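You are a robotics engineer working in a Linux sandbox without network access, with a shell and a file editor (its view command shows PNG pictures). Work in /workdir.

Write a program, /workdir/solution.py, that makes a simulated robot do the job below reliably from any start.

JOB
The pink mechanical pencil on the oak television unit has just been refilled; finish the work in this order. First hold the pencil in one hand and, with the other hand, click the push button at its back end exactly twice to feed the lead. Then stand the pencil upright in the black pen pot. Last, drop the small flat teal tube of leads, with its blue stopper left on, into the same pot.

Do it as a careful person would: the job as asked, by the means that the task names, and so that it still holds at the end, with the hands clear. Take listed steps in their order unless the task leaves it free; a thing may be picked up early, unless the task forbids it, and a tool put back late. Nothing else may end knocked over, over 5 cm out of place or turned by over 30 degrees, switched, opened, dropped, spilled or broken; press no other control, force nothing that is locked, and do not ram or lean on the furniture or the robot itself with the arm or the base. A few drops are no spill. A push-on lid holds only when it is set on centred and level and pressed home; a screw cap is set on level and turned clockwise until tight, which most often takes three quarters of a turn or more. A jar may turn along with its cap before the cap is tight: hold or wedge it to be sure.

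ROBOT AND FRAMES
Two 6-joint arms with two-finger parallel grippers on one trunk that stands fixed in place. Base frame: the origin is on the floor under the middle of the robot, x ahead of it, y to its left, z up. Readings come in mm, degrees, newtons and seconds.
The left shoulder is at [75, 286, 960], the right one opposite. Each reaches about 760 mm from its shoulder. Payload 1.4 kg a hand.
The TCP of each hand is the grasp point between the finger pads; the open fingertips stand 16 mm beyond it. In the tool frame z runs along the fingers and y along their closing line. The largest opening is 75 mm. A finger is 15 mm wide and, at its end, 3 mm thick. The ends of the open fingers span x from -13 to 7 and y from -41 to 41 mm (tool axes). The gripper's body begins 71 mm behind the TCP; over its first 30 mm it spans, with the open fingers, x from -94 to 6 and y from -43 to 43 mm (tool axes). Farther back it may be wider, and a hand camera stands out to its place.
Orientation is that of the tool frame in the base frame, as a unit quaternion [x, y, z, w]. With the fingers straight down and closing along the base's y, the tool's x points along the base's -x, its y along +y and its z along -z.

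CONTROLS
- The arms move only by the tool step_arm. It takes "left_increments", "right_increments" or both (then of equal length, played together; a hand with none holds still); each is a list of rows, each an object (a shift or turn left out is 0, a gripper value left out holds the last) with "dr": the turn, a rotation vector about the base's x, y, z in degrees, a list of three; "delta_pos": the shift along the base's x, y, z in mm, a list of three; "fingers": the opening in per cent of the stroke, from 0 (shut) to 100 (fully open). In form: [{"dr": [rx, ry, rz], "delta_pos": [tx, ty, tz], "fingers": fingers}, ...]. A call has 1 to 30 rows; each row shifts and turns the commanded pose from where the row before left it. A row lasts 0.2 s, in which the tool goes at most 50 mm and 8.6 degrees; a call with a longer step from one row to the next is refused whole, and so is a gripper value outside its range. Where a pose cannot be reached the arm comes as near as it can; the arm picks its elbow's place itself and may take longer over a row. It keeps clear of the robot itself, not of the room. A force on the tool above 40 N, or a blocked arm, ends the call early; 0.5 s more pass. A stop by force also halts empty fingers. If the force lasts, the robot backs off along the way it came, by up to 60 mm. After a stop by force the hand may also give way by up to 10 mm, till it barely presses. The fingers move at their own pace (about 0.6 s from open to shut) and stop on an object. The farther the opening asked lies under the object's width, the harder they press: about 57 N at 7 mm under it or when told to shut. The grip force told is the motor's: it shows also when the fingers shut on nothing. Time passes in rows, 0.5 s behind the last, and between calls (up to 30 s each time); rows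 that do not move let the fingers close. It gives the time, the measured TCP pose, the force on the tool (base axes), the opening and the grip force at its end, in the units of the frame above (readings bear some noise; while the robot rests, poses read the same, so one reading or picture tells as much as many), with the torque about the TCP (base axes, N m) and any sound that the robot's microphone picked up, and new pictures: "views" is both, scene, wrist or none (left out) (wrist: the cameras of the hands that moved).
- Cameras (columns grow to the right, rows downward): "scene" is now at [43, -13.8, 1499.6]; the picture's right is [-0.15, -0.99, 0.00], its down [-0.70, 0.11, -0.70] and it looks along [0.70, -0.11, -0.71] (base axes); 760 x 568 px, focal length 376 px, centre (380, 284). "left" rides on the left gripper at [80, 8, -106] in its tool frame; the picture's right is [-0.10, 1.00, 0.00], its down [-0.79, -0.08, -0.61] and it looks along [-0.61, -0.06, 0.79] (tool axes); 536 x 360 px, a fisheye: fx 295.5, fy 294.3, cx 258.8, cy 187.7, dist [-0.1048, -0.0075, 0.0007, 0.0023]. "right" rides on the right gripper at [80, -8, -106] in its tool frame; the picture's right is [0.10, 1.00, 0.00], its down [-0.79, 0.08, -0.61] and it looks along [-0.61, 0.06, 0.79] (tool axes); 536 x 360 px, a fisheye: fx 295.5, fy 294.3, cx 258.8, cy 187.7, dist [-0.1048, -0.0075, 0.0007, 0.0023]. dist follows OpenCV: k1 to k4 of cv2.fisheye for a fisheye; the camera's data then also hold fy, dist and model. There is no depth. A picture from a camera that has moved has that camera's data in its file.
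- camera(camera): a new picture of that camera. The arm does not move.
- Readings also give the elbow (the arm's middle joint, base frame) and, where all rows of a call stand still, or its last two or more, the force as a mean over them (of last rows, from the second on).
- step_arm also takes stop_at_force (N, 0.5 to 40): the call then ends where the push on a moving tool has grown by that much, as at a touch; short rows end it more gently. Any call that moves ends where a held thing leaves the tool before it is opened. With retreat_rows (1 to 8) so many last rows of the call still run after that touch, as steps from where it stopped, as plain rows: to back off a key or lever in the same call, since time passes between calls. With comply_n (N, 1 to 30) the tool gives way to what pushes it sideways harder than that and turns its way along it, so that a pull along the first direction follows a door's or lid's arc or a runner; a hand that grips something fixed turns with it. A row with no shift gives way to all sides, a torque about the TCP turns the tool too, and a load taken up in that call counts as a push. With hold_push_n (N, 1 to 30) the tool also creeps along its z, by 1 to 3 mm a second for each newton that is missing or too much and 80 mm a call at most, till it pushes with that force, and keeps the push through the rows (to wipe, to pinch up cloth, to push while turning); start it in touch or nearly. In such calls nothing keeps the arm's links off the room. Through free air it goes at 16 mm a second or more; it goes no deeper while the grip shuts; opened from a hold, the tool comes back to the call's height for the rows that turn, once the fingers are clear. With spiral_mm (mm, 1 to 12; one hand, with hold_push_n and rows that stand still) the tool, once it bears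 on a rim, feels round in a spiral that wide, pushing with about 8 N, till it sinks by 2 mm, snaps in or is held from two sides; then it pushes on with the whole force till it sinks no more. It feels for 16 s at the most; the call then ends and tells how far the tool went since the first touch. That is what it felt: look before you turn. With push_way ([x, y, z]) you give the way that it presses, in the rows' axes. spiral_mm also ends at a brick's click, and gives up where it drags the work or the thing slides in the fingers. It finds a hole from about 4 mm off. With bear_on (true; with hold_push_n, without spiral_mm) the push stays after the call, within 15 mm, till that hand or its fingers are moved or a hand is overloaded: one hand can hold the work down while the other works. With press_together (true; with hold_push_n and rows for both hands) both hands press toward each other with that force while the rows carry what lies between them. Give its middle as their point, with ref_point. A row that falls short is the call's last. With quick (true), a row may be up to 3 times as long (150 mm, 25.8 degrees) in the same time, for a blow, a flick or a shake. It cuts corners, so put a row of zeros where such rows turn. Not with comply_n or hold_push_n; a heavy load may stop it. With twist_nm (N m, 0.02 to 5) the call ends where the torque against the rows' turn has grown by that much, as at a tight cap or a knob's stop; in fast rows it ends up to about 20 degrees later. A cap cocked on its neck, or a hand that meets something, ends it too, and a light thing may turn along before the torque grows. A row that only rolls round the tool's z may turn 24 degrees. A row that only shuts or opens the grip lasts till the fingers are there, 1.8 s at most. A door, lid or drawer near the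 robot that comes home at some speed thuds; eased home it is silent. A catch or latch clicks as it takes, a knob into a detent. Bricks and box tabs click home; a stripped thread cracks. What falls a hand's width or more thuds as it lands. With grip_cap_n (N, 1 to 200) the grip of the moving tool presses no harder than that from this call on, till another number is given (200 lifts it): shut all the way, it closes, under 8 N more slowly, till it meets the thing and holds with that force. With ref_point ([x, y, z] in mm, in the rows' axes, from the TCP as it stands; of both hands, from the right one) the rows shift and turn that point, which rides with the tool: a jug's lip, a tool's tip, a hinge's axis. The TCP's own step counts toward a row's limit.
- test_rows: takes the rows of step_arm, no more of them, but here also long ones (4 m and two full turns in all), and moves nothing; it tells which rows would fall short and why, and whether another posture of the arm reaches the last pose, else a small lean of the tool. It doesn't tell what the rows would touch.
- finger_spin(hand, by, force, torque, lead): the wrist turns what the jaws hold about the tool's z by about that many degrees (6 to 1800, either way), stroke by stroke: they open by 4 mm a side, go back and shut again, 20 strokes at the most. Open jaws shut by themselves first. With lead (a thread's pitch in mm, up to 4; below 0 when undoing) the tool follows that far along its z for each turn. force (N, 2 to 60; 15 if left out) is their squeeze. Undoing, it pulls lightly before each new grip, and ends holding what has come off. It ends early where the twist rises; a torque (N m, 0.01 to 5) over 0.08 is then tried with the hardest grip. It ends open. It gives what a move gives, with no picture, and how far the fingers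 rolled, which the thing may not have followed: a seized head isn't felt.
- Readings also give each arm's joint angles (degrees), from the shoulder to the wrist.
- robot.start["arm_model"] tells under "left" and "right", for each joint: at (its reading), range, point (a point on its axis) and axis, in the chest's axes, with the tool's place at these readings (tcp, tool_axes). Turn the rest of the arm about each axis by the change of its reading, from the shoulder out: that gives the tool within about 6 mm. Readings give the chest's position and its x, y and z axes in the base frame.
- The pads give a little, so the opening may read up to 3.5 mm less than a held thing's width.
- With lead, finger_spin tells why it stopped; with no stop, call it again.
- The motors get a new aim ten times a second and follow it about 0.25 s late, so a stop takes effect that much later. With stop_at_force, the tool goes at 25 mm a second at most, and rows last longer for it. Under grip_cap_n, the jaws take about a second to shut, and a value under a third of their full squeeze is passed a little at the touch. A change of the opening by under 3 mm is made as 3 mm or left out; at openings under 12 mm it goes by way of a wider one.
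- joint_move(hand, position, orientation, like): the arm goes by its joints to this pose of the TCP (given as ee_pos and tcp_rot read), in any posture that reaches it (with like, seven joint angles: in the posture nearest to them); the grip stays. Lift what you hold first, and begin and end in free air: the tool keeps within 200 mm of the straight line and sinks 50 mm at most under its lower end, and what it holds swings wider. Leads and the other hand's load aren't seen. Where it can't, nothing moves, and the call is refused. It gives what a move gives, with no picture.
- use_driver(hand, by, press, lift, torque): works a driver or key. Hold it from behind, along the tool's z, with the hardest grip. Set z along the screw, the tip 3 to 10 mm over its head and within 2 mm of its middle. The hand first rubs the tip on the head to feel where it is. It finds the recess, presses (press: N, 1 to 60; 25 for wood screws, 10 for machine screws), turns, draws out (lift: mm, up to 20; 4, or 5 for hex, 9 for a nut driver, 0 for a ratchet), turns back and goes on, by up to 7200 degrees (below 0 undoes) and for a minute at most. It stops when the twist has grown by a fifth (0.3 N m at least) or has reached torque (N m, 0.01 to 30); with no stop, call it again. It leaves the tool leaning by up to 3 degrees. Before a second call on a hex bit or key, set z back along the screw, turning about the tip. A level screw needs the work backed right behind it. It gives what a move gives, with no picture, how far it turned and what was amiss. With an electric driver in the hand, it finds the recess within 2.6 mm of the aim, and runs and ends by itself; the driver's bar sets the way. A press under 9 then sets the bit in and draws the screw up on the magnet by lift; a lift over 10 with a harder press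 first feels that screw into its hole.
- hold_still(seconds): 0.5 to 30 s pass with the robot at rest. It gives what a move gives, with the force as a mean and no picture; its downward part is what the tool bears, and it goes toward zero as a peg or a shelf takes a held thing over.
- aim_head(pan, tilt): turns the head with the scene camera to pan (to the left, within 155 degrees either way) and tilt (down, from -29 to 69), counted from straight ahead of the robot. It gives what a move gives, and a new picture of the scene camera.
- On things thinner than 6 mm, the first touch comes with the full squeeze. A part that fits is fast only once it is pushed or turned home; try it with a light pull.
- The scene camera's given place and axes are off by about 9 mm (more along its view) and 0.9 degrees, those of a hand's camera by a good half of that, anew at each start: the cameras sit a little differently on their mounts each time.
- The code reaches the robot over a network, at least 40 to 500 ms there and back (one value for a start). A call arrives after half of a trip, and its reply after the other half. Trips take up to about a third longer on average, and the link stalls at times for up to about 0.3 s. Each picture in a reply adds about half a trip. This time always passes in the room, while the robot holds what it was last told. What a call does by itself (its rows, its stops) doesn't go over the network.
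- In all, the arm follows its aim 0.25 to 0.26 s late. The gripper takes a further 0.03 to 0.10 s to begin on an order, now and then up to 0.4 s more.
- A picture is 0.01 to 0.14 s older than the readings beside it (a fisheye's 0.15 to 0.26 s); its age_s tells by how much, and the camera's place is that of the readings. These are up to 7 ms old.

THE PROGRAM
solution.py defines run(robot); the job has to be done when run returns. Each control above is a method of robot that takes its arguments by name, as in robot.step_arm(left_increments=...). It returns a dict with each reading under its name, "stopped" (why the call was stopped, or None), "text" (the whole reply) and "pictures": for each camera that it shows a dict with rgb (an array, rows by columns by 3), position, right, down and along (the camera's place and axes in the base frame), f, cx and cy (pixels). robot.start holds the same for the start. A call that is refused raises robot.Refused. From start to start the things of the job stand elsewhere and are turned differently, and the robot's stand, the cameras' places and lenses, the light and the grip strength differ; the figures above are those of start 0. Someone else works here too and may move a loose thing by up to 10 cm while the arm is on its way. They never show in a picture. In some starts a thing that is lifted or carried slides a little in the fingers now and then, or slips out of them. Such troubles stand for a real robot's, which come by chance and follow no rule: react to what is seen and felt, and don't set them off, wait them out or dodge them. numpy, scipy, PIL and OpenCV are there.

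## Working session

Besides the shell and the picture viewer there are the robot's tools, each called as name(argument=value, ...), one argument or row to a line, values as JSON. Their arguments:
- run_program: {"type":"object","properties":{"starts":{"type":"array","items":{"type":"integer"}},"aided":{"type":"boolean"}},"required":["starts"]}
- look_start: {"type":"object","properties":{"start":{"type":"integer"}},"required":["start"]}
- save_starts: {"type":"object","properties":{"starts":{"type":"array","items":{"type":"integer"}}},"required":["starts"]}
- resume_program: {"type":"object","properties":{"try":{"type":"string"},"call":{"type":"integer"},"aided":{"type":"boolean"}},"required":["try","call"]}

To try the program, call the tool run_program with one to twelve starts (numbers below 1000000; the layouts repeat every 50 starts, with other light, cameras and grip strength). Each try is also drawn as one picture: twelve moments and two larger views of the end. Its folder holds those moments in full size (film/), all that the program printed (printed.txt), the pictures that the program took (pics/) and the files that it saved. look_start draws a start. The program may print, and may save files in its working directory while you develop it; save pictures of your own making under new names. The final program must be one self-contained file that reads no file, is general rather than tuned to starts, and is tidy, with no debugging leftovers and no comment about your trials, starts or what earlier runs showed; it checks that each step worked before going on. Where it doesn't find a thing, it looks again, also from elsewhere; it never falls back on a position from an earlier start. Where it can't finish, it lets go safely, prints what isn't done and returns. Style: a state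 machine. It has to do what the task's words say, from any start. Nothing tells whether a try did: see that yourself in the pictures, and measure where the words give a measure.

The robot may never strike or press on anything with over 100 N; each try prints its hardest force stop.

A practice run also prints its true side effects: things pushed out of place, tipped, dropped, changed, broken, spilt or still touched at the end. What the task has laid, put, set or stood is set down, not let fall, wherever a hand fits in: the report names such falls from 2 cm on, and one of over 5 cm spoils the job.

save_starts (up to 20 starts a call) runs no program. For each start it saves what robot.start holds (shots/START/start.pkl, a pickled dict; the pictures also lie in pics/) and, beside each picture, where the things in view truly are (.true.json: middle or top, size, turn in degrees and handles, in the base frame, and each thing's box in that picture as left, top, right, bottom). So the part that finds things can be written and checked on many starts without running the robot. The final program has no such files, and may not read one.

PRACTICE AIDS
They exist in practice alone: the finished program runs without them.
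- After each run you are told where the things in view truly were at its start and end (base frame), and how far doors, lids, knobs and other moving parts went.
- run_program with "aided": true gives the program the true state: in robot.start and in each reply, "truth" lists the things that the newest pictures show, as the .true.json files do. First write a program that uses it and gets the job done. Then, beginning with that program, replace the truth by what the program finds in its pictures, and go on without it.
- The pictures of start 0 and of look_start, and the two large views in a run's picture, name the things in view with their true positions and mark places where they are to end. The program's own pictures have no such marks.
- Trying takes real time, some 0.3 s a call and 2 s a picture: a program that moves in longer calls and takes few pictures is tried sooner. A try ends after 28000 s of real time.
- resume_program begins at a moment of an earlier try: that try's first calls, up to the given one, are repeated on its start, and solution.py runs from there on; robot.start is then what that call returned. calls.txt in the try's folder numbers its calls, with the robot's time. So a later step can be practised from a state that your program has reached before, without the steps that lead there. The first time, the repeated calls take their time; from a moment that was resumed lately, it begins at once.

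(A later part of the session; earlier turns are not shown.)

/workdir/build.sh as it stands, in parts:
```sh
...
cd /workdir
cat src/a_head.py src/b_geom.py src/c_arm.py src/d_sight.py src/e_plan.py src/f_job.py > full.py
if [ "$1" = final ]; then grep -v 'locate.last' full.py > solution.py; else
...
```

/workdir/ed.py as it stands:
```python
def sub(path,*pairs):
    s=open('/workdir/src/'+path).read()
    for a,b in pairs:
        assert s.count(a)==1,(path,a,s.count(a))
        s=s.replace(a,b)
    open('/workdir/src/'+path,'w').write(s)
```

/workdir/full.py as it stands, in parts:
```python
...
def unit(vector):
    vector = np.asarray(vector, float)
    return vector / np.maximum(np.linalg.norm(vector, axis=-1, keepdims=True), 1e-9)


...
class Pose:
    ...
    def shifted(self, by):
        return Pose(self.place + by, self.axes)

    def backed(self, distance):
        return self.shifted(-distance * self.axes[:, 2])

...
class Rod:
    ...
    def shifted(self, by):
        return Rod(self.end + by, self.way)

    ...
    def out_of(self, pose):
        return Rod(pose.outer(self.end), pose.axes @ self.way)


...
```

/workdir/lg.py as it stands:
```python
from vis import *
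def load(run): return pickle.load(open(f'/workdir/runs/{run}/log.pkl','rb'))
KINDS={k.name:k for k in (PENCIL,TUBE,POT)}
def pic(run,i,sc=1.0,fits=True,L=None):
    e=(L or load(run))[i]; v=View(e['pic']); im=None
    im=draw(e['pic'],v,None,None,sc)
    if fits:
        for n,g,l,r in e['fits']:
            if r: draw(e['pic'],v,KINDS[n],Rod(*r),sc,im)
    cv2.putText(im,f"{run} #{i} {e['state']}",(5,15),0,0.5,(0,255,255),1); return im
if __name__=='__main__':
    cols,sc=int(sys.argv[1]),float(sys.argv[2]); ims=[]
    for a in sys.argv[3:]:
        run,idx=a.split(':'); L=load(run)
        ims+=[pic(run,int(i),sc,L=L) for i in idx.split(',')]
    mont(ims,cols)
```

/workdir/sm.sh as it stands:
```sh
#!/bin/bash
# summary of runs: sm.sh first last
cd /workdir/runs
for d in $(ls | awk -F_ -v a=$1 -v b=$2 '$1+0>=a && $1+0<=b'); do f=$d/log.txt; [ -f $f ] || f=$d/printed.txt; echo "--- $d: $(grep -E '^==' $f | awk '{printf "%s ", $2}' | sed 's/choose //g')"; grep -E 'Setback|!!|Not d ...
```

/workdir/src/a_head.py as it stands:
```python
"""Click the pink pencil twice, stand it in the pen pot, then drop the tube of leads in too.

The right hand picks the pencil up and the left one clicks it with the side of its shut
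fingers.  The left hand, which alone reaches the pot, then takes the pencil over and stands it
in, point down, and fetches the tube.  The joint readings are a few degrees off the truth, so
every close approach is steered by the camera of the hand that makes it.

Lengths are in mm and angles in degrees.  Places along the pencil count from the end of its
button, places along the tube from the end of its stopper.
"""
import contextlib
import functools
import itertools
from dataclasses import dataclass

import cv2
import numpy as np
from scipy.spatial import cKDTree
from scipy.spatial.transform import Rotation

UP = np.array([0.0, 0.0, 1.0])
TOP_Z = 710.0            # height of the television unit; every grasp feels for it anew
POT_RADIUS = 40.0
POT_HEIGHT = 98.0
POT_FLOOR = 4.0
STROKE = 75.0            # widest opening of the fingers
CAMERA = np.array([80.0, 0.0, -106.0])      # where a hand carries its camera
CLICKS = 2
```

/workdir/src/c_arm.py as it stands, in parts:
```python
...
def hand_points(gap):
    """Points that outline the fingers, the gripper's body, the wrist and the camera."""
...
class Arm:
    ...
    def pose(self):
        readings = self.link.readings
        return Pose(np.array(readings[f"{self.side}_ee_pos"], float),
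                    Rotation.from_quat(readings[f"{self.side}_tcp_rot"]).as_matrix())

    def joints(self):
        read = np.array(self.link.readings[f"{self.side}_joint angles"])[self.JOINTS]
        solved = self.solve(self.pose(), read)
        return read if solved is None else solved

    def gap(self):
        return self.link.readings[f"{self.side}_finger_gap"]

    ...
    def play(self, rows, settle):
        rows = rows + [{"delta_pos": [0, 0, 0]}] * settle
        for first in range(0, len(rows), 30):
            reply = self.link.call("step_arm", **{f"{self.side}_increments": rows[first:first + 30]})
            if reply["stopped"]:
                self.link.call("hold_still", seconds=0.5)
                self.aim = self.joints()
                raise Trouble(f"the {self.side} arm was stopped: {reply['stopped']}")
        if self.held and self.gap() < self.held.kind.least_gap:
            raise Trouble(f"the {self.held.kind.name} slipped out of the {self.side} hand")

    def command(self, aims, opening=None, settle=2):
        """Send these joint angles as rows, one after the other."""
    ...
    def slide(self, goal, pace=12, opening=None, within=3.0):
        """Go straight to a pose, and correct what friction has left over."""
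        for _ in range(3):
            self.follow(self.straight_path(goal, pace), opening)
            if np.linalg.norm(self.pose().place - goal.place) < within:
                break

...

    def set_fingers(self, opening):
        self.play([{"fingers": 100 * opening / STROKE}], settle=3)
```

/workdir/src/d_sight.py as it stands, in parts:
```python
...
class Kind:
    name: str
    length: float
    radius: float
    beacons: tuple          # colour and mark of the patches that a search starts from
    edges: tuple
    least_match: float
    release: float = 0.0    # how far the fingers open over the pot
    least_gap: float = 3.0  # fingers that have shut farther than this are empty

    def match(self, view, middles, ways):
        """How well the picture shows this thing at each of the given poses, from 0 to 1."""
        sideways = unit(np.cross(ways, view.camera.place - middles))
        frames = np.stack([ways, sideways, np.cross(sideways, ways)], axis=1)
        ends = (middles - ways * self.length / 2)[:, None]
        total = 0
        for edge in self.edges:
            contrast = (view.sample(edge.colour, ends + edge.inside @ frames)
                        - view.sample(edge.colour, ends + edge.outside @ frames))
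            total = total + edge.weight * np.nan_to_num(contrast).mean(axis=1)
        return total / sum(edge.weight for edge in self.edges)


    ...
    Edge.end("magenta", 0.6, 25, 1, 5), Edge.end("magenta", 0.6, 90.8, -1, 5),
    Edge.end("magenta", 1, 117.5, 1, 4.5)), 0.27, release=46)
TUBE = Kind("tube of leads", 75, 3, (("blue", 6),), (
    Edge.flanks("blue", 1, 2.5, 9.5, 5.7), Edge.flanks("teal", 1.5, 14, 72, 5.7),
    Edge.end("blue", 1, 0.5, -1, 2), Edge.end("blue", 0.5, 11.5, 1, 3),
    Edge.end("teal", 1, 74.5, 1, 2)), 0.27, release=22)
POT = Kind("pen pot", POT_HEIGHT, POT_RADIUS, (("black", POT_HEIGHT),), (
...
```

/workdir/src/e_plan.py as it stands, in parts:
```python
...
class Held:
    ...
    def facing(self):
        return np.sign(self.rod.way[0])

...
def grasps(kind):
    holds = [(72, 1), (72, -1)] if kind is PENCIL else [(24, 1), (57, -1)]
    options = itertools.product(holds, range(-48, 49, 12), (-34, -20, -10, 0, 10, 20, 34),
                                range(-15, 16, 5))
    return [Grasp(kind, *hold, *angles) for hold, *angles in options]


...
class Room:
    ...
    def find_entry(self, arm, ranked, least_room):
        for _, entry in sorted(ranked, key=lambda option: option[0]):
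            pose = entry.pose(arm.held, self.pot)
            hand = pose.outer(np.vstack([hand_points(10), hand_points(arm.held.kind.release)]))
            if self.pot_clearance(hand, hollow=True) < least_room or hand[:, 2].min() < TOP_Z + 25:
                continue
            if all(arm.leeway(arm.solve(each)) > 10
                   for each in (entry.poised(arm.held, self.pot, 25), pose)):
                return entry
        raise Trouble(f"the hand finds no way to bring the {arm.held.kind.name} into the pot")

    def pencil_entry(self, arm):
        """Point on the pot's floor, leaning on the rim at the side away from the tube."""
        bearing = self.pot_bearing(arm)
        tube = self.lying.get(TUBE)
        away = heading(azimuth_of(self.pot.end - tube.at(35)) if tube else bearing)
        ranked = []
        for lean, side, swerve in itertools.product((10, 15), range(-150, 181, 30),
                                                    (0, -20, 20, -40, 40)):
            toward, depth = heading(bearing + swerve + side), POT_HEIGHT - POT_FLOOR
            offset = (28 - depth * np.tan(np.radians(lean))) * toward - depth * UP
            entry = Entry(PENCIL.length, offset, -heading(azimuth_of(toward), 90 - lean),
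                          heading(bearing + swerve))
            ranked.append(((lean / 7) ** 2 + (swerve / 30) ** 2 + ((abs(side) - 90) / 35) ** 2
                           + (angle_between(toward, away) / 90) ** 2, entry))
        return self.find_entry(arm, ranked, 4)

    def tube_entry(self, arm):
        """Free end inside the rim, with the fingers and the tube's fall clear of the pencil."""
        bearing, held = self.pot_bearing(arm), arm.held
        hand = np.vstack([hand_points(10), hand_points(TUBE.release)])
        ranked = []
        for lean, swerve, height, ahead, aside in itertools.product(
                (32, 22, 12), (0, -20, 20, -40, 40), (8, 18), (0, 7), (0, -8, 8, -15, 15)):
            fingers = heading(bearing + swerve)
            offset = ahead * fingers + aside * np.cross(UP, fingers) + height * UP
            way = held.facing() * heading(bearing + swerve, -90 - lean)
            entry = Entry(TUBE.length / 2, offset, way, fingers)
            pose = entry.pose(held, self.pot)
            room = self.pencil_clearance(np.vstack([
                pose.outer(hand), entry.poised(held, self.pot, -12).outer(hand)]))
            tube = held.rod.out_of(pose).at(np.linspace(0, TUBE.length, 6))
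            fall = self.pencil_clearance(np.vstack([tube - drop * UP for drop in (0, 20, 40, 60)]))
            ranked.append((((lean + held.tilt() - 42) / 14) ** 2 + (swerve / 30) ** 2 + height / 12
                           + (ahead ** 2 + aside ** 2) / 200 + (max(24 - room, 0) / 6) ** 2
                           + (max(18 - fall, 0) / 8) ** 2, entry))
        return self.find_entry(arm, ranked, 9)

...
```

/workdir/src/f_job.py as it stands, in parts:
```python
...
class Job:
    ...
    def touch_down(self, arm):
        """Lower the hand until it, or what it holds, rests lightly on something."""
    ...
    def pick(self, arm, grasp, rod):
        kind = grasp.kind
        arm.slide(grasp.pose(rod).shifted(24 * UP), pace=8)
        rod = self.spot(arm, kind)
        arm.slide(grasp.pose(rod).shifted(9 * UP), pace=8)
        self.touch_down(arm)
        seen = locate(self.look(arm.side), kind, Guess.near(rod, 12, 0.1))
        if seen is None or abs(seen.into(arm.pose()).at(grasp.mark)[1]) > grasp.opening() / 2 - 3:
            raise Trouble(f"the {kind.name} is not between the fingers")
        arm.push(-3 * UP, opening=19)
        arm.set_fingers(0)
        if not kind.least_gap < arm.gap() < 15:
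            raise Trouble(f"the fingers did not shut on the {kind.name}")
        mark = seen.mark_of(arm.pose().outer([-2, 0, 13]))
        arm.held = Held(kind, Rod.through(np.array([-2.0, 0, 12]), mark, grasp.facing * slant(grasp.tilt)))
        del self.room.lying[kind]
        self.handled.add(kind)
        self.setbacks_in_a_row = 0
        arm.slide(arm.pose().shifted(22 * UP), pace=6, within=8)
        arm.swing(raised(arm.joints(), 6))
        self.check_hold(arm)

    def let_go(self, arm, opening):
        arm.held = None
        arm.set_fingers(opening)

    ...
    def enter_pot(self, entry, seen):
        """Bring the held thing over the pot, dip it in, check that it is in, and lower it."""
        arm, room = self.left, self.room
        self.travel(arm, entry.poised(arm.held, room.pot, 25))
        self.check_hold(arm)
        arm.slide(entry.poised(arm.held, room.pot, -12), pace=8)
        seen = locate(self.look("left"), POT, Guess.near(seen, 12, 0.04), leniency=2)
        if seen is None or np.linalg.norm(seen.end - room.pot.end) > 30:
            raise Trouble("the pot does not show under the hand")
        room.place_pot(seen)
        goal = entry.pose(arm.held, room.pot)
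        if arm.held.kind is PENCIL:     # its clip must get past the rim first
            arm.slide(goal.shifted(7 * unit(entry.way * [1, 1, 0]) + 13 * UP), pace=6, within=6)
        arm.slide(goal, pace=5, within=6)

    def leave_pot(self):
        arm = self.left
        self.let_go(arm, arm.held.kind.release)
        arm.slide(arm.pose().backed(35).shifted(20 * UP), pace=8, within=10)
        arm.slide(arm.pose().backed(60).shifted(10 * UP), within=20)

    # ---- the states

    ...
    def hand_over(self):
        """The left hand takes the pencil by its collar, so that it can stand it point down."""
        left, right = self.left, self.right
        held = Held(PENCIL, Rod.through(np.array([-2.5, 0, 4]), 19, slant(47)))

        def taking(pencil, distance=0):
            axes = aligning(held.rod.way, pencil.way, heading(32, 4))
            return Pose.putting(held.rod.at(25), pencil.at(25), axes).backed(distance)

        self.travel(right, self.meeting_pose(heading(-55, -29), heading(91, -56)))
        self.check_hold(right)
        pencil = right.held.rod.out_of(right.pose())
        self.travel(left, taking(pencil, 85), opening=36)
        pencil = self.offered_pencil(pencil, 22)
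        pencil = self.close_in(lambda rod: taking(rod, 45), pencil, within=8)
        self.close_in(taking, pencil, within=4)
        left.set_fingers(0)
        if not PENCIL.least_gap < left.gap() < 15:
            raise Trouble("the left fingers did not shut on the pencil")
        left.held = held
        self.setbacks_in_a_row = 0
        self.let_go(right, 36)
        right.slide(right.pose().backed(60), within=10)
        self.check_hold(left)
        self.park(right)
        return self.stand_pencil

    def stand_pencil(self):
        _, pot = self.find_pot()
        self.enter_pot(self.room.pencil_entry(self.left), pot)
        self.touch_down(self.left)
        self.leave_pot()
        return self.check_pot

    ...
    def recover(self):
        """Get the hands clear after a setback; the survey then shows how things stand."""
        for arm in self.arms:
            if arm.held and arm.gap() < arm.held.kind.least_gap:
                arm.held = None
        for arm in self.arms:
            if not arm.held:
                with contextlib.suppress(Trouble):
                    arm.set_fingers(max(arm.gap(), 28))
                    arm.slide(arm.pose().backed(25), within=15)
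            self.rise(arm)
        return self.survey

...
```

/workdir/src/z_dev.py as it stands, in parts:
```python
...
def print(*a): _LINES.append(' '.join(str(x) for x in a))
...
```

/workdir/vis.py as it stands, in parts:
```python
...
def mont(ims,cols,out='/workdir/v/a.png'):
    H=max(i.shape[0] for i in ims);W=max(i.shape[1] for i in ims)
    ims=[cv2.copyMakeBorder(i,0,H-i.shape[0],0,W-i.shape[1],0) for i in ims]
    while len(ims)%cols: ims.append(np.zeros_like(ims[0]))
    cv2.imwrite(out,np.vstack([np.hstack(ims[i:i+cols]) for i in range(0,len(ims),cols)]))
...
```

```bash
cd /workdir; cat > lean.py <<'P'
from lg import *
import glob,os
def f(v): return '('+','.join(str(int(round(x))) for x in v)+')'
for run in sorted(os.path.basename(d) for a in sys.argv[1:] for d in glob.glob(f'/workdir/runs/{a}*')):
    try: L=load(run)
    except Exception: continue
    rows=[]
    for i,e in enumerate(L):
        if e['state'] in('stand_pencil','check_pot','drop_tube') and 'pink pencil button' in e['truth']:
            T=e['truth']; p=T['mechanical pencil']; pot=np.array(T['pen pot']['centre']); b=np.array(T['pink pencil button']['handles'][0],float); c=np.array(p['centre'],float); w=unit(c-b)
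            tip=b+139*w
            if np.linalg.norm((tip-pot)[:2])<60: rows.append((e['state'],f"{p.get('tilt')} btn{f((b-pot)[:2])} tip{f(tip-pot+[0,0,49])}",pot))
    a=[r for r in rows if r[0]=='stand_pencil']; b=[r for r in rows if r[0]!='stand_pencil']
    if a and b: print(run,a[-1][1],'|',b[0][1],'|',b[-1][1],'pot moved',f((b[-1][2]-a[-1][2])[:2]))
P
python3 lean.py 011 012 013 016 017 023
```

```text
011_start0 15 btn(23,17) tip(-2,-11,98) | 15 btn(31,28) tip(6,0,5) | 15 btn(31,28) tip(6,0,5) pot moved (3,3)
012_start1 11 btn(16,7) tip(-5,-10,84) | 16 btn(31,30) tip(5,0,6) | 18 btn(31,31) tip(3,-4,5) pot moved (0,0)
012_start2 7 btn(11,10) tip(-5,0,83) | 36 btn(41,18) tip(-34,-15,6) | 35 btn(40,20) tip(-28,-22,5) pot moved (-2,0)
012_start4 8 btn(-18,14) tip(-6,0,91) | 16 btn(-34,20) tip(-4,1,5) | 15 btn(-33,20) tip(-7,1,4) pot moved (0,0)
012_start5 10 btn(19,8) tip(-4,-3,87) | 35 btn(43,11) tip(-36,-5,5) | 33 btn(44,10) tip(-34,-2,6) pot moved (0,0)
012_start6 10 btn(-4,24) tip(-4,-1,90) | 35 btn(-15,41) tip(10,-34,5) | 35 btn(-13,42) tip(12,-33,5) pot moved (0,0)
012_start8 13 btn(-12,31) tip(-5,1,87) | 12 btn(-9,40) tip(-2,10,5) | 12 btn(-9,40) tip(-2,10,5) pot moved (0,0)
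013_start17 8 btn(17,14) tip(-4,5,87) | 10 btn(30,24) tip(9,12,5) | 10 btn(30,24) tip(9,12,5) pot moved (0,0)
013_start19 9 btn(-19,10) tip(-5,-4,90) | 10 btn(-27,26) tip(-11,10,5) | 11 btn(-28,25) tip(-11,9,5) pot moved (1,0)
013_start20 11 btn(-17,20) tip(-8,-3,91) | 35 btn(-11,43) tip(5,-34,5) | 35 btn(-11,44) tip(12,-33,5) pot moved (-1,6)
013_start24 5 btn(11,-10) tip(0,-1,74) | 34 btn(-17,-38) tip(20,27,4) | 33 btn(-17,-39) tip(21,26,4) pot moved (2,-1)
013_start31 11 btn(20,8) tip(-6,-4,88) | 11 btn(36,17) tip(10,7,6) | 35 btn(41,17) tip(-36,-6,5) pot moved (1,0)
013_start8 11 btn(0,28) tip(-3,2,85) | 11 btn(7,38) tip(5,11,5) | 11 btn(7,38) tip(5,11,5) pot moved (1,0)
016_start17 8 btn(17,32) tip(5,14,86) | 9 btn(13,35) tip(2,16,5) | 9 btn(13,35) tip(2,16,5) pot moved (1,0)
016_start20 12 btn(-12,31) tip(-5,3,86) | 12 btn(-7,39) tip(-2,11,5) | 12 btn(-7,39) tip(-2,11,5) pot moved (0,0)
016_start24 9 btn(6,34) tip(8,15,74) | 11 btn(4,39) tip(4,13,6) | 11 btn(4,39) tip(4,13,6) pot moved (1,0)
016_start31 13 btn(11,35) tip(4,7,90) | 13 btn(16,38) tip(2,10,5) | 13 btn(16,38) tip(2,10,5) pot moved (1,2)
016_start41 13 btn(9,40) tip(2,10,86) | 13 btn(12,39) tip(3,11,5) | 12 btn(12,39) tip(5,11,5) pot moved (1,0)
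016_start44 12 btn(1,36) tip(-1,8,87) | 13 btn(9,40) tip(6,10,5) | 13 btn(9,40) tip(4,10,5) pot moved (0,0)
016_start6 10 btn(14,33) tip(2,14,88) | 35 btn(-1,-44) tip(1,35,5) | 35 btn(0,-45) tip(7,34,5) pot moved (2,0)
017_start104 12 btn(10,37) tip(1,11,83) | 12 btn(10,39) tip(3,13,5) | 12 btn(10,39) tip(3,13,5) pot moved (0,0)
017_start119 9 btn(1,34) tip(-4,13,87) | 11 btn(6,39) tip(2,12,5) | 11 btn(6,39) tip(2,12,5) pot moved (0,0)
017_start133 8 btn(0,29) tip(-2,10,88) | 11 btn(-4,39) tip(-2,14,5) | 11 btn(-4,39) tip(-2,14,5) pot moved (1,0)
017_start137 10 btn(4,32) tip(-3,9,87) | 11 btn(4,40) tip(-1,12,5) | 11 btn(4,40) tip(-1,12,5) pot moved (8,-2)
017_start40 10 btn(-8,34) tip(-3,13,85) | 35 btn(-42,13) tip(34,-10,5) | 35 btn(-42,13) tip(34,-8,5) pot moved (0,0)
017_start6 10 btn(15,33) tip(4,10,93) | 12 btn(20,35) tip(1,14,5) | 12 btn(19,36) tip(2,13,5) pot moved (0,0)
023_start307 13 btn(10,28) tip(-1,-2,90) | 13 btn(11,39) tip(0,7,5) | 13 btn(11,39) tip(0,7,5) pot moved (2,0)
023_start309 10 btn(2,42) tip(-3,16,87) | 12 btn(5,40) tip(0,10,5) | 12 btn(5,40) tip(0,10,5) pot moved (1,0)
023_start310 11 btn(-1,38) tip(-1,12,82) | 14 btn(1,41) tip(1,8,5) | 13 btn(1,41) tip(-1,9,5) pot moved (4,-1)
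023_start311 8 btn(2,34) tip(-2,15,84) | 10 btn(10,38) tip(3,13,5) | 10 btn(10,38) tip(3,13,5) pot moved (0,0)
023_start312 11 btn(-13,42) tip(-6,17,83) | 35 btn(-44,3) tip(36,-2,6) | 35 btn(-44,4) tip(37,-7,5) pot moved (-1,21)
023_start313 10 btn(-9,27) tip(-5,2,85) | 35 btn(-36,28) tip(20,-30,6) | 35 btn(-36,28) tip(20,-30,6) pot moved (6,-1)
023_start314 10 btn(-4,39) tip(0,14,85) | 35 btn(-44,3) tip(35,5,5) | 35 btn(-44,5) tip(36,7,6) pot moved (3,-1)
023_start315 13 btn(0,32) tip(-4,0,84) | 14 btn(-2,41) tip(-2,6,5) | 15 btn(-4,42) tip(-6,5,5) pot moved (4,0)
```

```bash
cd /workdir; python3 - <<'P'
from ed import sub
sub('d_sight.py',("0.27, release=46)","0.27)"),("0.27, release=22)","0.27)"),
 ("    release: float = 0.0    # how far the fingers open over the pot\n    least_gap: float = 3.0  # fingers that have shut farther than this are empty\n",""))
sub('a_head.py',("CAMERA =","EMPTY = 3.0              # fingers that have shut farther than this hold nothing\nAJAR = 22.0              # how far the fingers open over the pot\nCAMERA ="))
sub('c_arm.py',("self.gap() < self.held.kind.least_gap","self.gap() < EMPTY"),
 ("    def set_fingers(self, opening):","    def relax(self):\n        \"\"\"Stop pushing, so that the hand does not spring when it lets go.\"\"\"\n        self.command([self.joints()], settle=1)\n\n    def set_fingers(self, opening):"))
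sub('e_plan.py',("[(24, 1), (57, -1)]","[(35, 1), (53, -1)]"),
 ("hand_points(arm.held.kind.release)","hand_points(AJAR)"),("hand_points(TUBE.release)","hand_points(AJAR)"),
 ("offset = (28 - depth","offset = (34 - depth"),("(8, 18), (0, 7)","(8, 14, 20), (0, 7)"))
sub('f_job.py',("kind.least_gap < arm.gap() < 15","EMPTY < arm.gap() < 15"),("PENCIL.least_gap <","EMPTY <"),("arm.gap() < arm.held.kind.least_gap","arm.gap() < EMPTY"),
 ("goal.shifted(7 * unit(entry.way * [1, 1, 0]) + 13 * UP)","goal.shifted(10 * unit(entry.way * [1, 1, 0]) + 10 * UP)"),
 ("""        arm = self.left
        self.let_go(arm, arm.held.kind.release)
        arm.slide(arm.pose().backed(35).shifted(20 * UP), pace=8, within=10)
        arm.slide(arm.pose().backed(60).shifted(10 * UP), within=20)
""","""        arm = self.left
        way = arm.held.facing() * arm.held.rod.out_of(arm.pose()).way
        self.let_go(arm, AJAR)
        arm.slide(arm.pose().backed(15).shifted(-20 * way), pace=6, within=10)
        arm.slide(arm.pose().backed(70).shifted(15 * UP), within=20)
"""),
 ("        self.touch_down(self.left)\n        self.leave_pot()","        self.touch_down(self.left)\n        self.left.relax()\n        self.leave_pot()"))
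P
grep -n 'least_gap\|release' src/*.py; ./build.sh; cat t7.py | head -60
```

```text
1252 full.py
from off import *
t0=time.time()
for s in range(50):
    L,R,room,T=setup(s)
    tube=Rod.through(T['lead tube'],39.5,heading(90)); tube.end[2]=TOP_Z+3; room.lying[TUBE]=tube
    L.held=Held(PENCIL,Rod.through(np.array([-2.5,0,4]),19,slant(47)))
    e=room.pencil_entry(L); lean=angle_between(e.way,-UP); room.potted={PENCIL}; room.leaning=Rod(e.offset-139*e.way+[0,0,-5]-4*unit(e.way*[1,1,0]),e.way)
    side=(azimuth_of(-e.way)-azimuth_of(e.fingers)+180)%360-180; sw=azimuth_of(e.fingers)-room.pot_bearing(L)
    L.held=None
    h=room.find_grasp(L,tube,grasps(TUBE))
    L.held=Held(TUBE,Rod.through(np.array([-2.,0,13]),h.mark,h.facing*slant(h.tilt if h.tilt>=0 else 10)))
    e=room.tube_entry(L); p=e.pose(L.held,room.pot)
    print(s,f'{lean:.0f}/{side:.0f}/{sw:.0f}',(h.facing,h.yaw,h.tilt,h.roll),f'{90-angle_between(p.axes[:,2],-UP):.0f}',np.round(e.offset@turn(UP,azimuth_of(e.fingers))).astype(int),f'{azimuth_of(e.fingers)-room.pot_bearing(L):.0f} c{room.pencil_clearance(L.outline(p)):.0f}',end=' || ' if s%2==0 else '\n')
print(time.time()-t0)
```

```bash
cd /workdir; cat off.py | head -30; python3 t7.py
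```

```text
import pickle,time,sys,json
exec(''.join(open(f'/workdir/src/{n}.py').read() for n in ('a_head','b_geom','c_arm','d_sight','e_plan')))
np.set_printoptions(precision=1,suppress=True,linewidth=200)
class Rb:
    Refused=KeyError
    def __init__(s,n): s.start=pickle.load(open(f'/workdir/shots/{n}/start.pkl','rb'))
def truth(s):
    T={}
    for c in ('scene','left','right'):
        for t in json.load(open(f'/workdir/shots/{s}/pics/000_{c}.true.json'))['things']: T[t['name']]=np.array(t['centre'],float)
    return T
def setup(s):
    link=Link(Rb(s)); L,R=Arm(link,'left'),Arm(link,'right'); room=Room((L,R)); T=truth(s)
    room.pot=Rod(T['pen pot']+49*UP,-UP)
    return L,R,room,T
0 10/90/0 (-1, -12, 10, 0) 42 [ 0 -8  8] 0 c4 || 1 10/90/0 (1, 0, 0, 0) 32 [ 0 -8  8] 0 c1
2 10/90/0 (-1, -12, 0, 0) 32 [ 0 -8  8] 0 c3 || 3 10/90/-0 (-1, 0, 20, 0) 42 [0 0 8] -0 c-0
4 10/90/-0 (-1, 0, 10, 0) 42 [ 0 -8  8] -0 c4 || 5 10/90/0 (1, 0, 0, -5) 32 [ 0 -8  8] 0 c1
6 10/90/0 (1, -24, 10, -10) 42 [ 0 -8  8] 0 c2 || 7 10/90/0 (-1, 0, 20, 0) 42 [0 0 8] 0 c-0
8 10/90/0 (-1, 0, 20, 5) 42 [0 0 8] 0 c-0 || 9 10/90/0 (-1, 0, 20, 0) 42 [0 0 8] 0 c-0
10 10/90/0 (1, -12, 10, 0) 42 [ 0 -8  8] 0 c2 || 11 10/90/0 (-1, -12, 10, 0) 42 [ 0 -8  8] 0 c4
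12 10/90/0 (-1, 0, 10, 0) 42 [ 0 -8  8] 0 c4 || 13 10/90/0 (1, 0, 10, 0) 42 [ 0 -8  8] 0 c2
14 10/90/0 (1, 0, 0, -5) 32 [ 0 -8  8] 0 c1 || 15 10/90/0 (1, 0, 0, 0) 32 [ 0 -8  8] 0 c1
16 10/90/0 (-1, 0, 20, 0) 42 [0 0 8] 0 c-0 || 17 10/90/0 (1, -48, 20, -5) 42 [ 0 -8  8] 0 c2
18 10/90/0 (-1, 0, 20, 0) 42 [0 0 8] 0 c-0 || 19 10/90/0 (1, -12, 0, -5) 32 [ 0 -8  8] 0 c1
20 10/90/0 (-1, 0, 10, 0) 42 [ 0 -8  8] 0 c4 || 21 10/90/0 (-1, -12, 0, 0) 32 [ 0 -8  8] 0 c3
22 10/90/-0 (-1, 0, 10, 0) 42 [ 0 -8  8] -0 c4 || 23 10/90/0 (-1, 0, 10, 0) 42 [ 0 -8  8] 0 c4
24 10/90/-0 (1, -12, 10, -5) 42 [ 0 -8  8] -0 c2 || 25 10/90/0 (1, 0, 0, -5) 32 [ 0 -8  8] 0 c1
26 10/90/0 (-1, 0, 20, 0) 42 [0 0 8] 0 c-0 || 27 10/90/0 (1, 0, 10, 0) 42 [ 0 -8  8] 0 c2
28 10/90/-0 (-1, 0, 10, 0) 42 [ 0 -8  8] -0 c4 || 29 10/90/0 (1, 0, 0, -5) 32 [ 0 -8  8] 0 c1
30 10/90/-0 (1, -12, 10, 0) 42 [ 0 -8  8] -0 c2 || 31 10/90/0 (1, 12, -20, -5) 42 [ 0 -8  8] 0 c2
32 10/90/0 (1, 0, 0, 0) 32 [ 0 -8  8] 0 c1 || 33 10/90/20 (-1, 0, 10, 0) 42 [ 0 -8  8] 0 c-2
34 10/90/0 (-1, -12, 10, 5) 42 [ 0 -8  8] 0 c4 || 35 10/90/0 (1, 0, 0, 0) 32 [ 0 -8  8] 0 c1
36 10/90/0 (1, 0, 0, 0) 32 [ 0 -8  8] 0 c1 || 37 10/90/0 (1, 0, 10, 0) 42 [ 0 -8  8] 0 c2
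38 10/90/0 (1, 0, 0, 0) 32 [ 0 -8  8] 0 c1 || 39 10/90/0 (-1, 0, 10, 0) 42 [ 0 -8  8] 0 c4
40 10/90/20 (-1, 0, 10, 0) 42 [ 0 -8  8] 0 c-2 || 41 10/90/-0 (1, -12, 10, -5) 42 [ 0 -8  8] -0 c2
42 10/90/-0 (1, 0, 0, 0) 32 [ 0 -8  8] -0 c1 || 43 10/90/0 (-1, -12, 10, 0) 42 [ 0 -8  8] 0 c4
44 10/90/0 (1, -12, 0, -5) 32 [ 0 -8  8] 0 c1 || 45 10/90/0 (-1, -12, 10, 5) 42 [ 0 -8  8] 0 c4
46 10/90/0 (1, 0, 0, -5) 32 [ 0 -8  8] 0 c1 || 47 10/90/0 (-1, -12, 10, 5) 42 [ 0 -8  8] 0 c4
48 10/90/-0 (-1, 0, 20, 0) 42 [0 0 8] -0 c-0 || 49 10/90/-0 (-1, -12, 0, 0) 32 [ 0 -8  8] -0 c3
38.06782078742981
```

run_program(
  starts=[312,313,314,315,316,318],
  aided=true,
)

```text
start 312: the program ran to its end; ended at 260 s after 128 calls; force stops 0; side effects: none; picture: runs/027_start312/film.png
truly, at the start (base frame, mm): mechanical pencil middle [500.0, -61.0, 716.0], turned 0.0 degrees; pen pot middle [604.0, 278.0, 759.0], turned -4.0 degrees; lead tube middle [500.0, 114.0, 713.0], turned 0.0 degrees
truly, at the end (base frame, mm): mechanical pencil middle [610.0, 288.0, 764.0], turned -150.0 degrees; pink pencil button middle [575.0, 301.0, 821.0], slid to -0.0 (shut 0.0, open 3.0); pen pot middle [607.0, 281.0, 759.0], turned -4.0 degrees; lead tube middle [629.0, 275.0, 753.0], turned -98.0 degrees; pencil cap middle [573.0, 302.0, 824.0], turned -150.0 degrees; lead tube cap middle [621.0, 263.0, 722.0], turned -98.0 degrees; pen middle [500.0, 850.0, 715.0], turned -90.0 degrees; top grey drawer middle [471.0, 740.0, 549.0], slid to 0.0 (shut 0.0, open 400.0)
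truly, parts that move: top grey drawer slides from 0 (shut) to 400 (open) mm: 0 at the start, 0 to 0 on the way, 0 at the end; pink pencil button slides from 0 (shut) to 3 (open) mm: -0 at the start, -0 to 3 on the way, -0 at the end; wood door turns from 0 (shut) to 100 (open) degrees: 0 at the start, 0 to 0 on the way, 0 at the end
Setback: the pot does not show under the hand.
The job is done.
END t 259.5 clicks 2

start 313: the program ran to its end; ended at 246 s after 114 calls; force stops 0; side effects: none; picture: runs/027_start313/film.png
truly, at the start (base frame, mm): mechanical pencil middle [450.0, -61.0, 716.0], turned 0.0 degrees; pen pot middle [513.0, 303.0, 759.0], turned 22.0 degrees; lead tube middle [450.0, 114.0, 713.0], turned 0.0 degrees; lead tube cap middle [450.0, 80.0, 713.0], turned 0.0 degrees
truly, at the end (base frame, mm): mechanical pencil middle [525.0, 306.0, 764.0], turned -168.0 degrees; pink pencil button middle [511.0, 342.0, 820.0], slid to -0.0 (shut 0.0, open 3.0); pen pot middle [521.0, 305.0, 759.0], turned 25.0 degrees; lead tube middle [520.0, 303.0, 732.0], turned 15.0 degrees; lead tube cap middle [512.0, 333.0, 746.0], turned 15.0 degrees; top grey drawer middle [421.0, 740.0, 549.0], slid to 0.0 (shut 0.0, open 400.0)
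truly, parts that move: top grey drawer slides from 0 (shut) to 400 (open) mm: 0 at the start, 0 to 0 on the way, 0 at the end; pink pencil button slides from 0 (shut) to 3 (open) mm: -0 at the start, -0 to 3 on the way, -0 at the end; wood door turns from 0 (shut) to 100 (open) degrees: 0 at the start, 0 to 0 on the way, 0 at the end
The job is done.
END t 245.5 clicks 2

start 314: the program ran to its end; ended at 272 s after 129 calls; force stops 0; side effects: none; picture: runs/027_start314/film.png
truly, at the start (base frame, mm): mechanical pencil middle [500.0, -111.0, 716.0], turned 0.0 degrees; pen pot middle [595.0, 171.0, 759.0], turned -76.0 degrees; lead tube middle [500.0, 64.0, 713.0], turned 0.0 degrees
truly, at the end (base frame, mm): mechanical pencil middle [595.0, 167.0, 764.0], turned -120.0 degrees; pen pot middle [595.0, 171.0, 759.0], turned -76.0 degrees; lead tube middle [612.0, 177.0, 743.0], turned 147.0 degrees; pen middle [400.0, 800.0, 715.0], turned -90.0 degrees; pen middle [500.0, 800.0, 715.0], turned -90.0 degrees; pencil cap middle [556.0, 182.0, 823.0], turned -120.0 degrees; top grey drawer middle [471.0, 690.0, 549.0], slid to 0.0 (shut 0.0, open 400.0)
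truly, parts that move: top grey drawer slides from 0 (shut) to 400 (open) mm: 0 at the start, 0 to 0 on the way, 0 at the end; pink pencil button slides from 0 (shut) to 3 (open) mm: -0 at the start, -0 to 3 on the way, -0 at the end; wood door turns from 0 (shut) to 100 (open) degrees: 0 at the start, 0 to 0 on the way, 0 at the end
Setback: the left arm did not get where it was sent.
The job is done.
END t 271.6 clicks 2

start 315: the program ran to its end; ended at 238 s after 116 calls; force stops 0; side effects: none; picture: runs/027_start315/film.png
truly, at the start (base frame, mm): mechanical pencil middle [450.0, -111.0, 716.0], turned 0.0 degrees; pen pot middle [570.0, 195.0, 759.0], turned -76.0 degrees; lead tube middle [450.0, 64.0, 713.0], turned 0.0 degrees
truly, at the end (base frame, mm): mechanical pencil middle [579.0, 219.0, 773.0], turned 177.0 degrees; pink pencil button middle [581.0, 235.0, 839.0], slid to -0.0 (shut 0.0, open 3.0); pen pot middle [572.0, 197.0, 759.0], turned -77.0 degrees; lead tube middle [570.0, 196.0, 732.0], turned 94.0 degrees; pen middle [450.0, 800.0, 715.0], turned -90.0 degrees; top grey drawer middle [421.0, 690.0, 549.0], slid to 0.0 (shut 0.0, open 400.0); lead tube cap middle [601.0, 199.0, 746.0], turned 94.0 degrees
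truly, parts that move: top grey drawer slides from 0 (shut) to 400 (open) mm: 0 at the start, 0 to 0 on the way, 0 at the end; pink pencil button slides from 0 (shut) to 3 (open) mm: -0 at the start, -0 to 3 on the way, -0 at the end; wood door turns from 0 (shut) to 100 (open) degrees: 0 at the start, 0 to 0 on the way, 0 at the end
The job is done.
END t 237.7 clicks 2

start 316: the program ran to its end; ended at 402 s after 235 calls; force stops 0; side effects: none; picture: runs/027_start316/film.png
truly, at the start (base frame, mm): mechanical pencil middle [500.0, -111.0, 716.0], turned 0.0 degrees; pen pot middle [624.0, 244.0, 759.0], turned -65.0 degrees; lead tube middle [500.0, 64.0, 713.0], turned 0.0 degrees
truly, at the end (base frame, mm): mechanical pencil middle [627.0, 271.0, 774.0], turned -177.0 degrees; pen pot middle [625.0, 244.0, 759.0], turned -66.0 degrees; lead tube middle [500.0, 64.0, 713.0], turned 0.0 degrees; pen middle [400.0, 800.0, 715.0], turned -90.0 degrees; pen middle [500.0, 800.0, 715.0], turned -90.0 degrees; top grey drawer middle [471.0, 690.0, 549.0], slid to 0.0 (shut 0.0, open 400.0)
truly, parts that move: top grey drawer slides from 0 (shut) to 400 (open) mm: 0 at the start, 0 to 0 on the way, 0 at the end; pink pencil button slides from 0 (shut) to 3 (open) mm: -0 at the start, -0 to 3 on the way, -0 at the end; wood door turns from 0 (shut) to 100 (open) degrees: 0 at the start, 0 to 0 on the way, 0 at the end
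Not done: the tube of leads is not in the pot.
END t 401.3 clicks 2

start 318: the program ran to its end; ended at 250 s after 120 calls; force stops 0; side effects: none; picture: runs/027_start318/film.png
truly, at the start (base frame, mm): mechanical pencil middle [500.0, -111.0, 716.0], turned 0.0 degrees; pen pot middle [573.0, 266.0, 759.0], turned 40.0 degrees; lead tube middle [500.0, 64.0, 713.0], turned 0.0 degrees
truly, at the end (base frame, mm): mechanical pencil middle [658.0, 310.0, 773.0], turned 151.0 degrees; pink pencil button middle [659.0, 325.0, 839.0], slid to -0.0 (shut 0.0, open 3.0); pen pot middle [659.0, 287.0, 759.0], turned 42.0 degrees; lead tube middle [660.0, 283.0, 732.0], turned -93.0 degrees; pen middle [400.0, 800.0, 715.0], turned -90.0 degrees; lead tube cap middle [629.0, 284.0, 719.0], turned -93.0 degrees; pen middle [500.0, 800.0, 715.0], turned -90.0 degrees; top grey drawer middle [471.0, 690.0, 549.0], slid to 0.0 (shut 0.0, open 400.0)
truly, parts that move: top grey drawer slides from 0 (shut) to 400 (open) mm: 0 at the start, 0 to 0 on the way, 0 at the end; pink pencil button slides from 0 (shut) to 3 (open) mm: -0 at the start, -0 to 3 on the way, -0 at the end; wood door turns from 0 (shut) to 100 (open) degrees: 0 at the start, 0 to 0 on the way, 0 at the end
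The job is done.
END t 250.0 clicks 2
```

```bash
cd /workdir; ./sm.sh 27 27 | cut -c1-200; python3 lean.py 027; sed -n '/== check_pot/,$p' runs/027_start316/log.txt | head -42 | cut -c1-200
```

```text
--- 027_start312: survey fetch click hand_over stand_pencil check_pot survey fetch drop_tube recover survey drop_tube check_pot finish 
Setback: the pot does not show under the hand.
TRUTH {'mechanical pencil': ([610.0, 288.0, 764.0], 34), 'pen pot': ([607.0, 281.0, 759.0], 0), 'lead tube': ([629.0, 275.0, 753.0], 155), 'lead tube cap': ([621.0, 263.0, 722.0], 155)}
END t 259.5 clicks 2
--- 027_start313: survey fetch click hand_over stand_pencil check_pot survey fetch drop_tube check_pot finish 
TRUTH {'mechanical pencil': ([525.0, 306.0, 764.0], 34), 'pen pot': ([521.0, 305.0, 759.0], 0), 'lead tube': ([520.0, 303.0, 732.0], 65), 'lead tube cap': ([512.0, 333.0, 746.0], 65)}
END t 245.5 clicks 2
--- 027_start314: survey fetch click hand_over stand_pencil check_pot survey fetch recover survey fetch drop_tube check_pot finish 
Setback: the left arm did not get where it was sent.
TRUTH {'mechanical pencil': ([595.0, 167.0, 764.0], 35), 'pen pot': ([595.0, 171.0, 759.0], 0), 'lead tube': ([612.0, 177.0, 743.0], 47), 'lead tube cap': ([616.0, 152.0, 767.0], 47)}
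END t 271.6 clicks 2
--- 027_start315: survey fetch click hand_over stand_pencil check_pot survey fetch drop_tube check_pot finish 
TRUTH {'mechanical pencil': ([579.0, 219.0, 773.0], 13), 'pen pot': ([572.0, 197.0, 759.0], 0), 'lead tube': ([570.0, 196.0, 732.0], 65), 'lead tube cap': ([601.0, 199.0, 746.0], 65)}
END t 237.7 clicks 2
--- 027_start316: survey fetch click hand_over stand_pencil check_pot survey fetch fetch fetch fetch fetch fetch fetch fetch fetch fetch fetch fetch fetch fetch fetch fetch fetch fetch fetch fetch fet
Not done: the tube of leads is not in the pot.
TRUTH {'mechanical pencil': ([627.0, 271.0, 774.0], 8), 'pen pot': ([625.0, 244.0, 759.0], 0), 'lead tube': ([500.0, 64.0, 713.0], 90), 'lead tube cap': ([500.0, 30.0, 713.0], 90)}
END t 401.3 clicks 2
--- 027_start318: survey fetch click hand_over stand_pencil check_pot survey fetch drop_tube check_pot finish 
TRUTH {'mechanical pencil': ([658.0, 310.0, 773.0], 13), 'pen pot': ([659.0, 287.0, 759.0], 0), 'lead tube': ([660.0, 283.0, 732.0], 113), 'lead tube cap': ([629.0, 284.0, 719.0], 113)}
END t 250.0 clicks 2
027_start312 11 btn(-8,48) tip(-1,21,85) | 34 btn(-38,22) tip(34,-4,4) | 34 btn(-38,22) tip(34,-4,4) pot moved (3,3)
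027_start313 11 btn(3,39) tip(-2,13,88) | 12 btn(1,41) tip(-1,11,5) | 34 btn(-13,43) tip(17,-30,5) pot moved (8,2)
027_start314 10 btn(-4,47) tip(0,22,85) | 35 btn(-41,16) tip(33,-12,4) | 35 btn(-43,13) tip(32,-17,6) pot moved (0,0)
027_start315 12 btn(8,47) tip(1,17,85) | 13 btn(9,40) tip(5,8,5) | 13 btn(10,40) tip(5,8,5) pot moved (2,2)
027_start316 8 btn(1,46) tip(-1,27,85) | 8 btn(3,38) tip(1,19,5) | 8 btn(3,38) tip(1,19,5) pot moved (1,0)
027_start318 12 btn(0,49) tip(-2,21,84) | 13 btn(0,40) tip(-2,10,4) | 13 btn(0,40) tip(-2,10,4) pot moved (4,3)
== check_pot t=164.3 clicks 2
  swing left at [502.7 259.8 898.7] trail [-3.1 -1.8  1.5] gap 21.7 q [  5  19 105  21  90   0]
    see#19 left pen pot [61 61 61 61] end [616.  255.1 807.2] way [   1   -4 -100] err [-8.7  9.1 -0.8] tool [-40.4   5.6 139.9] [56 -4 82]
    see#19 left pencil [67 67 67 44] end [619.2 293.8 850.7] way [ -2 -17 -98] err [-9.6  9.2 -0.1] tool [-64.8  44.6 104.1] [ 57 -18  80]
    patch#19 pencil 364
    patch#19 tube of leads 0
== survey t=166.6 clicks 2
  swing left at [414.4 503.9 868.1] trail [-1.5 -0.3 -3.2] gap 21.7 q [-30  25 100  35  90   0]
    see#20 scene pen pot [45 14 11  9] end [634.4 260.5 806.1] way [   1    1 -100] err [10.  17.  -1.9]
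    see#20 scene tube of leads [32 13 13 12] end [507.6  42.3 713.2] way [  4 100   0] err [ 9.3 17.8  0.1]
== choose t=173.0 clicks 2
== fetch t=173.0 clicks 2
  find_grasp -> {'mark': 53, 'facing': -1, 'yaw': 0, 'tilt': 10, 'roll': 0}
  swing left at [512.4 101.3 817.4] trail [-3.6 -3.1 -4.7] gap 27.7 q [ 16  52  69  57  81 103]
    see#21 left tube of leads [79 79 44 44] end [498.3  22.4 716.6] way [ -5 100   1] err [-3.6 -2.1  4. ] tool [ 61.4  10.9 112.6] [-98   9 -18]
== fetch t=179.7 clicks 2
  find_grasp -> {'mark': 53, 'facing': -1, 'yaw': 0, 'tilt': 10, 'roll': 0}
  swing left at [497.8  81.3 818.8] trail [ 0.  -3.6  5.1] gap 27.7 q [ 18  50  72  56  80 106]
    see#22 left tube of leads [80 80 45 45] end [497.9  23.6 718.2] way [ -5 100   2] err [-4.1 -1.   6. ] tool [ 39.6  -3.3 108.9] [-98   9 -19]
== fetch t=182.7 clicks 2
  find_grasp -> {'mark': 53, 'facing': -1, 'yaw': 0, 'tilt': 10, 'roll': 0}
  set_fingers left at [497.6  81.3 818.9] trail [ 0.2 -3.6  5. ] gap 27.7 q [ 18  50  72  56  80 106]
    see#23 left tube of leads [80 80 45 45] end [497.7  23.6 719.4] way [ -5 100   2] err [-4.2 -0.9  7.1] tool [ 39.8  -3.3 107.9] [-98   9 -19]
== fetch t=185.5 clicks 2
  find_grasp -> {'mark': 53, 'facing': -1, 'yaw': 0, 'tilt': 10, 'roll': 0}
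  set_fingers left at [497.5  81.2 818.9] trail [ 0.3 -3.5  5. ] gap 27.7 q [ 18  50  72  55  80 106]
    see#24 left tube of leads [80 80 45 45] end [497.8  23.8 717.7] way [ -5 100   1] err [-4.1 -0.7  5.3] tool [ 39.2  -3.5 109.5] [-98   9 -18]
== fetch t=188.5 clicks 2
  find_grasp -> {'mark': 53, 'facing': -1, 'yaw': 0, 'tilt': 10, 'roll': 0}
  set_fingers left at [497.5  81.1 819. ] trail [ 0.3 -3.4  4.9] gap 27.7 q [ 18  50  72  56  80 106]
    see#25 left tube of leads [80 80 46 46] end [497.8  23.7 718. ] way [ -5 100   2] err [-4.2 -0.8  5.6] tool [ 39.2  -3.5 109.3] [-98  10 -18]
== fetch t=191.2 clicks 2
  find_grasp -> {'mark': 53, 'facing': -1, 'yaw': 0, 'tilt': 10, 'roll': 0}
  set_fingers left at [497.4  81.1 819.1] trail [ 0.4 -3.4  4.8] gap 27.7 q [ 18  50  72  56  80 106]
    see#26 left tube of leads [79 79 45 45] end [497.7  23.8 718. ] way [ -5 100   1] err [-4.3 -0.8  5.6] tool [ 39.2  -3.5 109.3] [-98  10 -18]
== fetch t=194.0 clicks 2
  find_grasp -> {'mark': 53, 'facing': -1, 'yaw': 0, 'tilt': 10, 'roll': 0}
  set_fingers left at [497.3  81.  819.1] trail [ 0.5 -3.3  4.8] gap 27.7 q [ 18  50  72  55  80 106]
    see#27 left tube of leads [80 80 80 45] end [497.6  23.6 719.4] way [ -5 100   1] err [-4.3 -0.9  6.8] tool [ 39.4  -3.6 108. ] [-98   9 -18]
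== fetch t=196.8 clicks 2
  find_grasp -> {'mark': 53, 'facing': -1, 'yaw': 0, 'tilt': 10, 'roll': 0}
  set_fingers left at [496.9  80.8 819.4] trail [ 0.9 -3.1  4.5] gap 27.7 q [ 18  50  72  55  80 106]
```

```bash
cd /workdir; grep -B12 -A3 'Setback' runs/027_start314/log.txt | cut -c1-200;  grep -B7 -A14 'Setback' runs/027_start312/log.txt | cut -c1-200
```

```text
    see#21 left pen pot [69 69 35 25] end [585.5 177.1 797.2] way [  -2   -1 -100] err [-10.6   5.8 -10.7] tool [-32.8   7.5 140.9] [59 -1 80]
    see#21 left pencil [39 39 28 28] end [543.5 192.5 823.9] way [ 49 -19 -85] err [-14.6   6.8  -5.7] tool [-11.9  12.1  93.4] [  7  -6 100]
    patch#21 pencil 210
    patch#21 tube of leads 0
== survey t=169.7 clicks 2
  swing left at [412.9 501.7 867.2] trail [-1.8  3.1 -3.4] gap 21.8 q [-30  24 101  34  90   1]
    see#22 scene pen pot [45 12 11  9] end [581.  171.8 805. ] way [   1    1 -100] err [-13.7   1.1  -2.9]
    see#22 scene tube of leads [49 26 26 25] end [486.9  27.1 713.1] way [  0 100   0] err [-12.9   2.6   0. ]
== choose t=176.1 clicks 2
== fetch t=176.1 clicks 2
  find_grasp -> {'mark': 35, 'facing': 1, 'yaw': 0, 'tilt': 0, 'roll': 0}
  swing left at [424.1 506.1 923.3] trail [-3.   2.   4.9] gap 27.8 q [-29  17 100  34  90   1]
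Setback: the left arm did not get where it was sent.
== recover t=185.9 clicks 2
  set_fingers left at [501.2  43.4 886.7] trail [0.  0.1 0. ] gap 27.8 q [ 34  61  33  78  89 -56]
  slide left at [499.1  46.5 907.8] trail [ 0.7 -0.   2.2] gap 27.8 q [ 34  65  21  87  89 -57]
    see#27 left tube of leads [72 72 72 72] end [464.6 284.2 851.7] way [67 -4 74] err [ -8.   -1.2 -10. ] tool [51.9 -2.1 21.1] [-97  -1 -23]
    see#27 left pen pot [38 21 11 11] end [577.5 283.6 813.2] way [   2    1 -100] err [-28.3   3.1   5.2] tool [-18.7   0.8 117. ] [55  1 83]
  find_entry -> {'mark': 37.5, 'offset': array([  6.5, -15.2,   8. ]), 'way': array([ 0.5, -0. ,  0.8]), 'fingers': array([ 1., -0.,  0.])}
  swing left at [593.9 272.6 890.9] trail [ 1.7 -2.7 -3.7] gap 10.9 q [ 3 32 92 11 91  2]
    see#28 left tube of leads [72 72 72 72] end [564.6 270.7 844.1] way [61 -1 79] err [-10.2  -3.6  -9.7] tool [53.7 -2.  12.8] [-99   0 -13]
  slide left at [597.2 270.6 852.8] trail [-3.6 -0.7 -9.4] gap 10.9 q [  3  35 102  -7  91   1]
    see#29 left pen pot [28 14 12  8] end [604.3 277.  790.4] way [  -2    1 -100] err [ -3.6  -3.7 -17.6] tool [43.7  6.7 45. ] [78  1 62]
Setback: the pot does not show under the hand.
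== recover t=215.2 clicks 2
  swing left at [605.  271.4 896.3] trail [-1.  -1.7  5.8] gap 10.9 q [  3  30 103  -8  92   1]
  set_fingers right at [ 290.7 -431.1  979.4] trail [-0.4 -3.7 -0.4] gap 35.5 q [-30  -5 109  62  90   0]
  slide right at [ 283.4 -426.3 1005.1] trail [ 0.6 -3.1  3.1] gap 35.5 q [-29  -6 104  68  90   0]
== survey t=221.5 clicks 2
  swing left at [606.9 270.7 928. ] trail [-0.3 -1.2  7.9] gap 10.9 q [  3  26 102  -7  92   1]
  swing left at [416.9 504.2 871.4] trail [-2.6  1.1  1.8] gap 10.9 q [-30  25  99  35  90   0]
  swing right at [ 290.5 -431.5  973.6] trail [-0.2 -3.8 -4.4] gap 35.5 q [-30  -5 110  61  90   0]
    see#30 scene pen pot [55 14 12 10] end [607.9 280.9 807.9] way [   2   -1 -100] err [ 1.6 -0.4 -0.1]
== choose t=231.1 clicks 2
== drop_tube t=231.1 clicks 2
  swing left at [495.6 286.7 899.8] trail [-1.3 -2.5  1.2] gap 10.9 q [  2  17 107  20  90   0]
    see#31 left tube of leads [73 73 73 73] end [460.4 285.7 856.7] way [72 -1 70] err [-11.3  -1.8  -6.8] tool [53.5 -1.8 15.2] [-99   1 -16]
    see#31 left pen pot [55 53 37 12] end [595.7 280.5 793.2] way [  -3    1 -100] err [-12.7   0.1 -14.8] tool [-20.9  -2.6 144.8] [60  2 80]
```

```bash
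cd /workdir; python3 - <<'P'
from lg import *
from PIL import Image
ims=[]
for r,idx in (('027_start315',(17,19)),('027_start314',(19,21)),('027_start312',(17,27))):
    L=load(r)
    for i in idx: ims.append(pic(r,i,1.2,fits=(i==27),L=L))
mont(ims,2)
P
```

```text
(no output)
```

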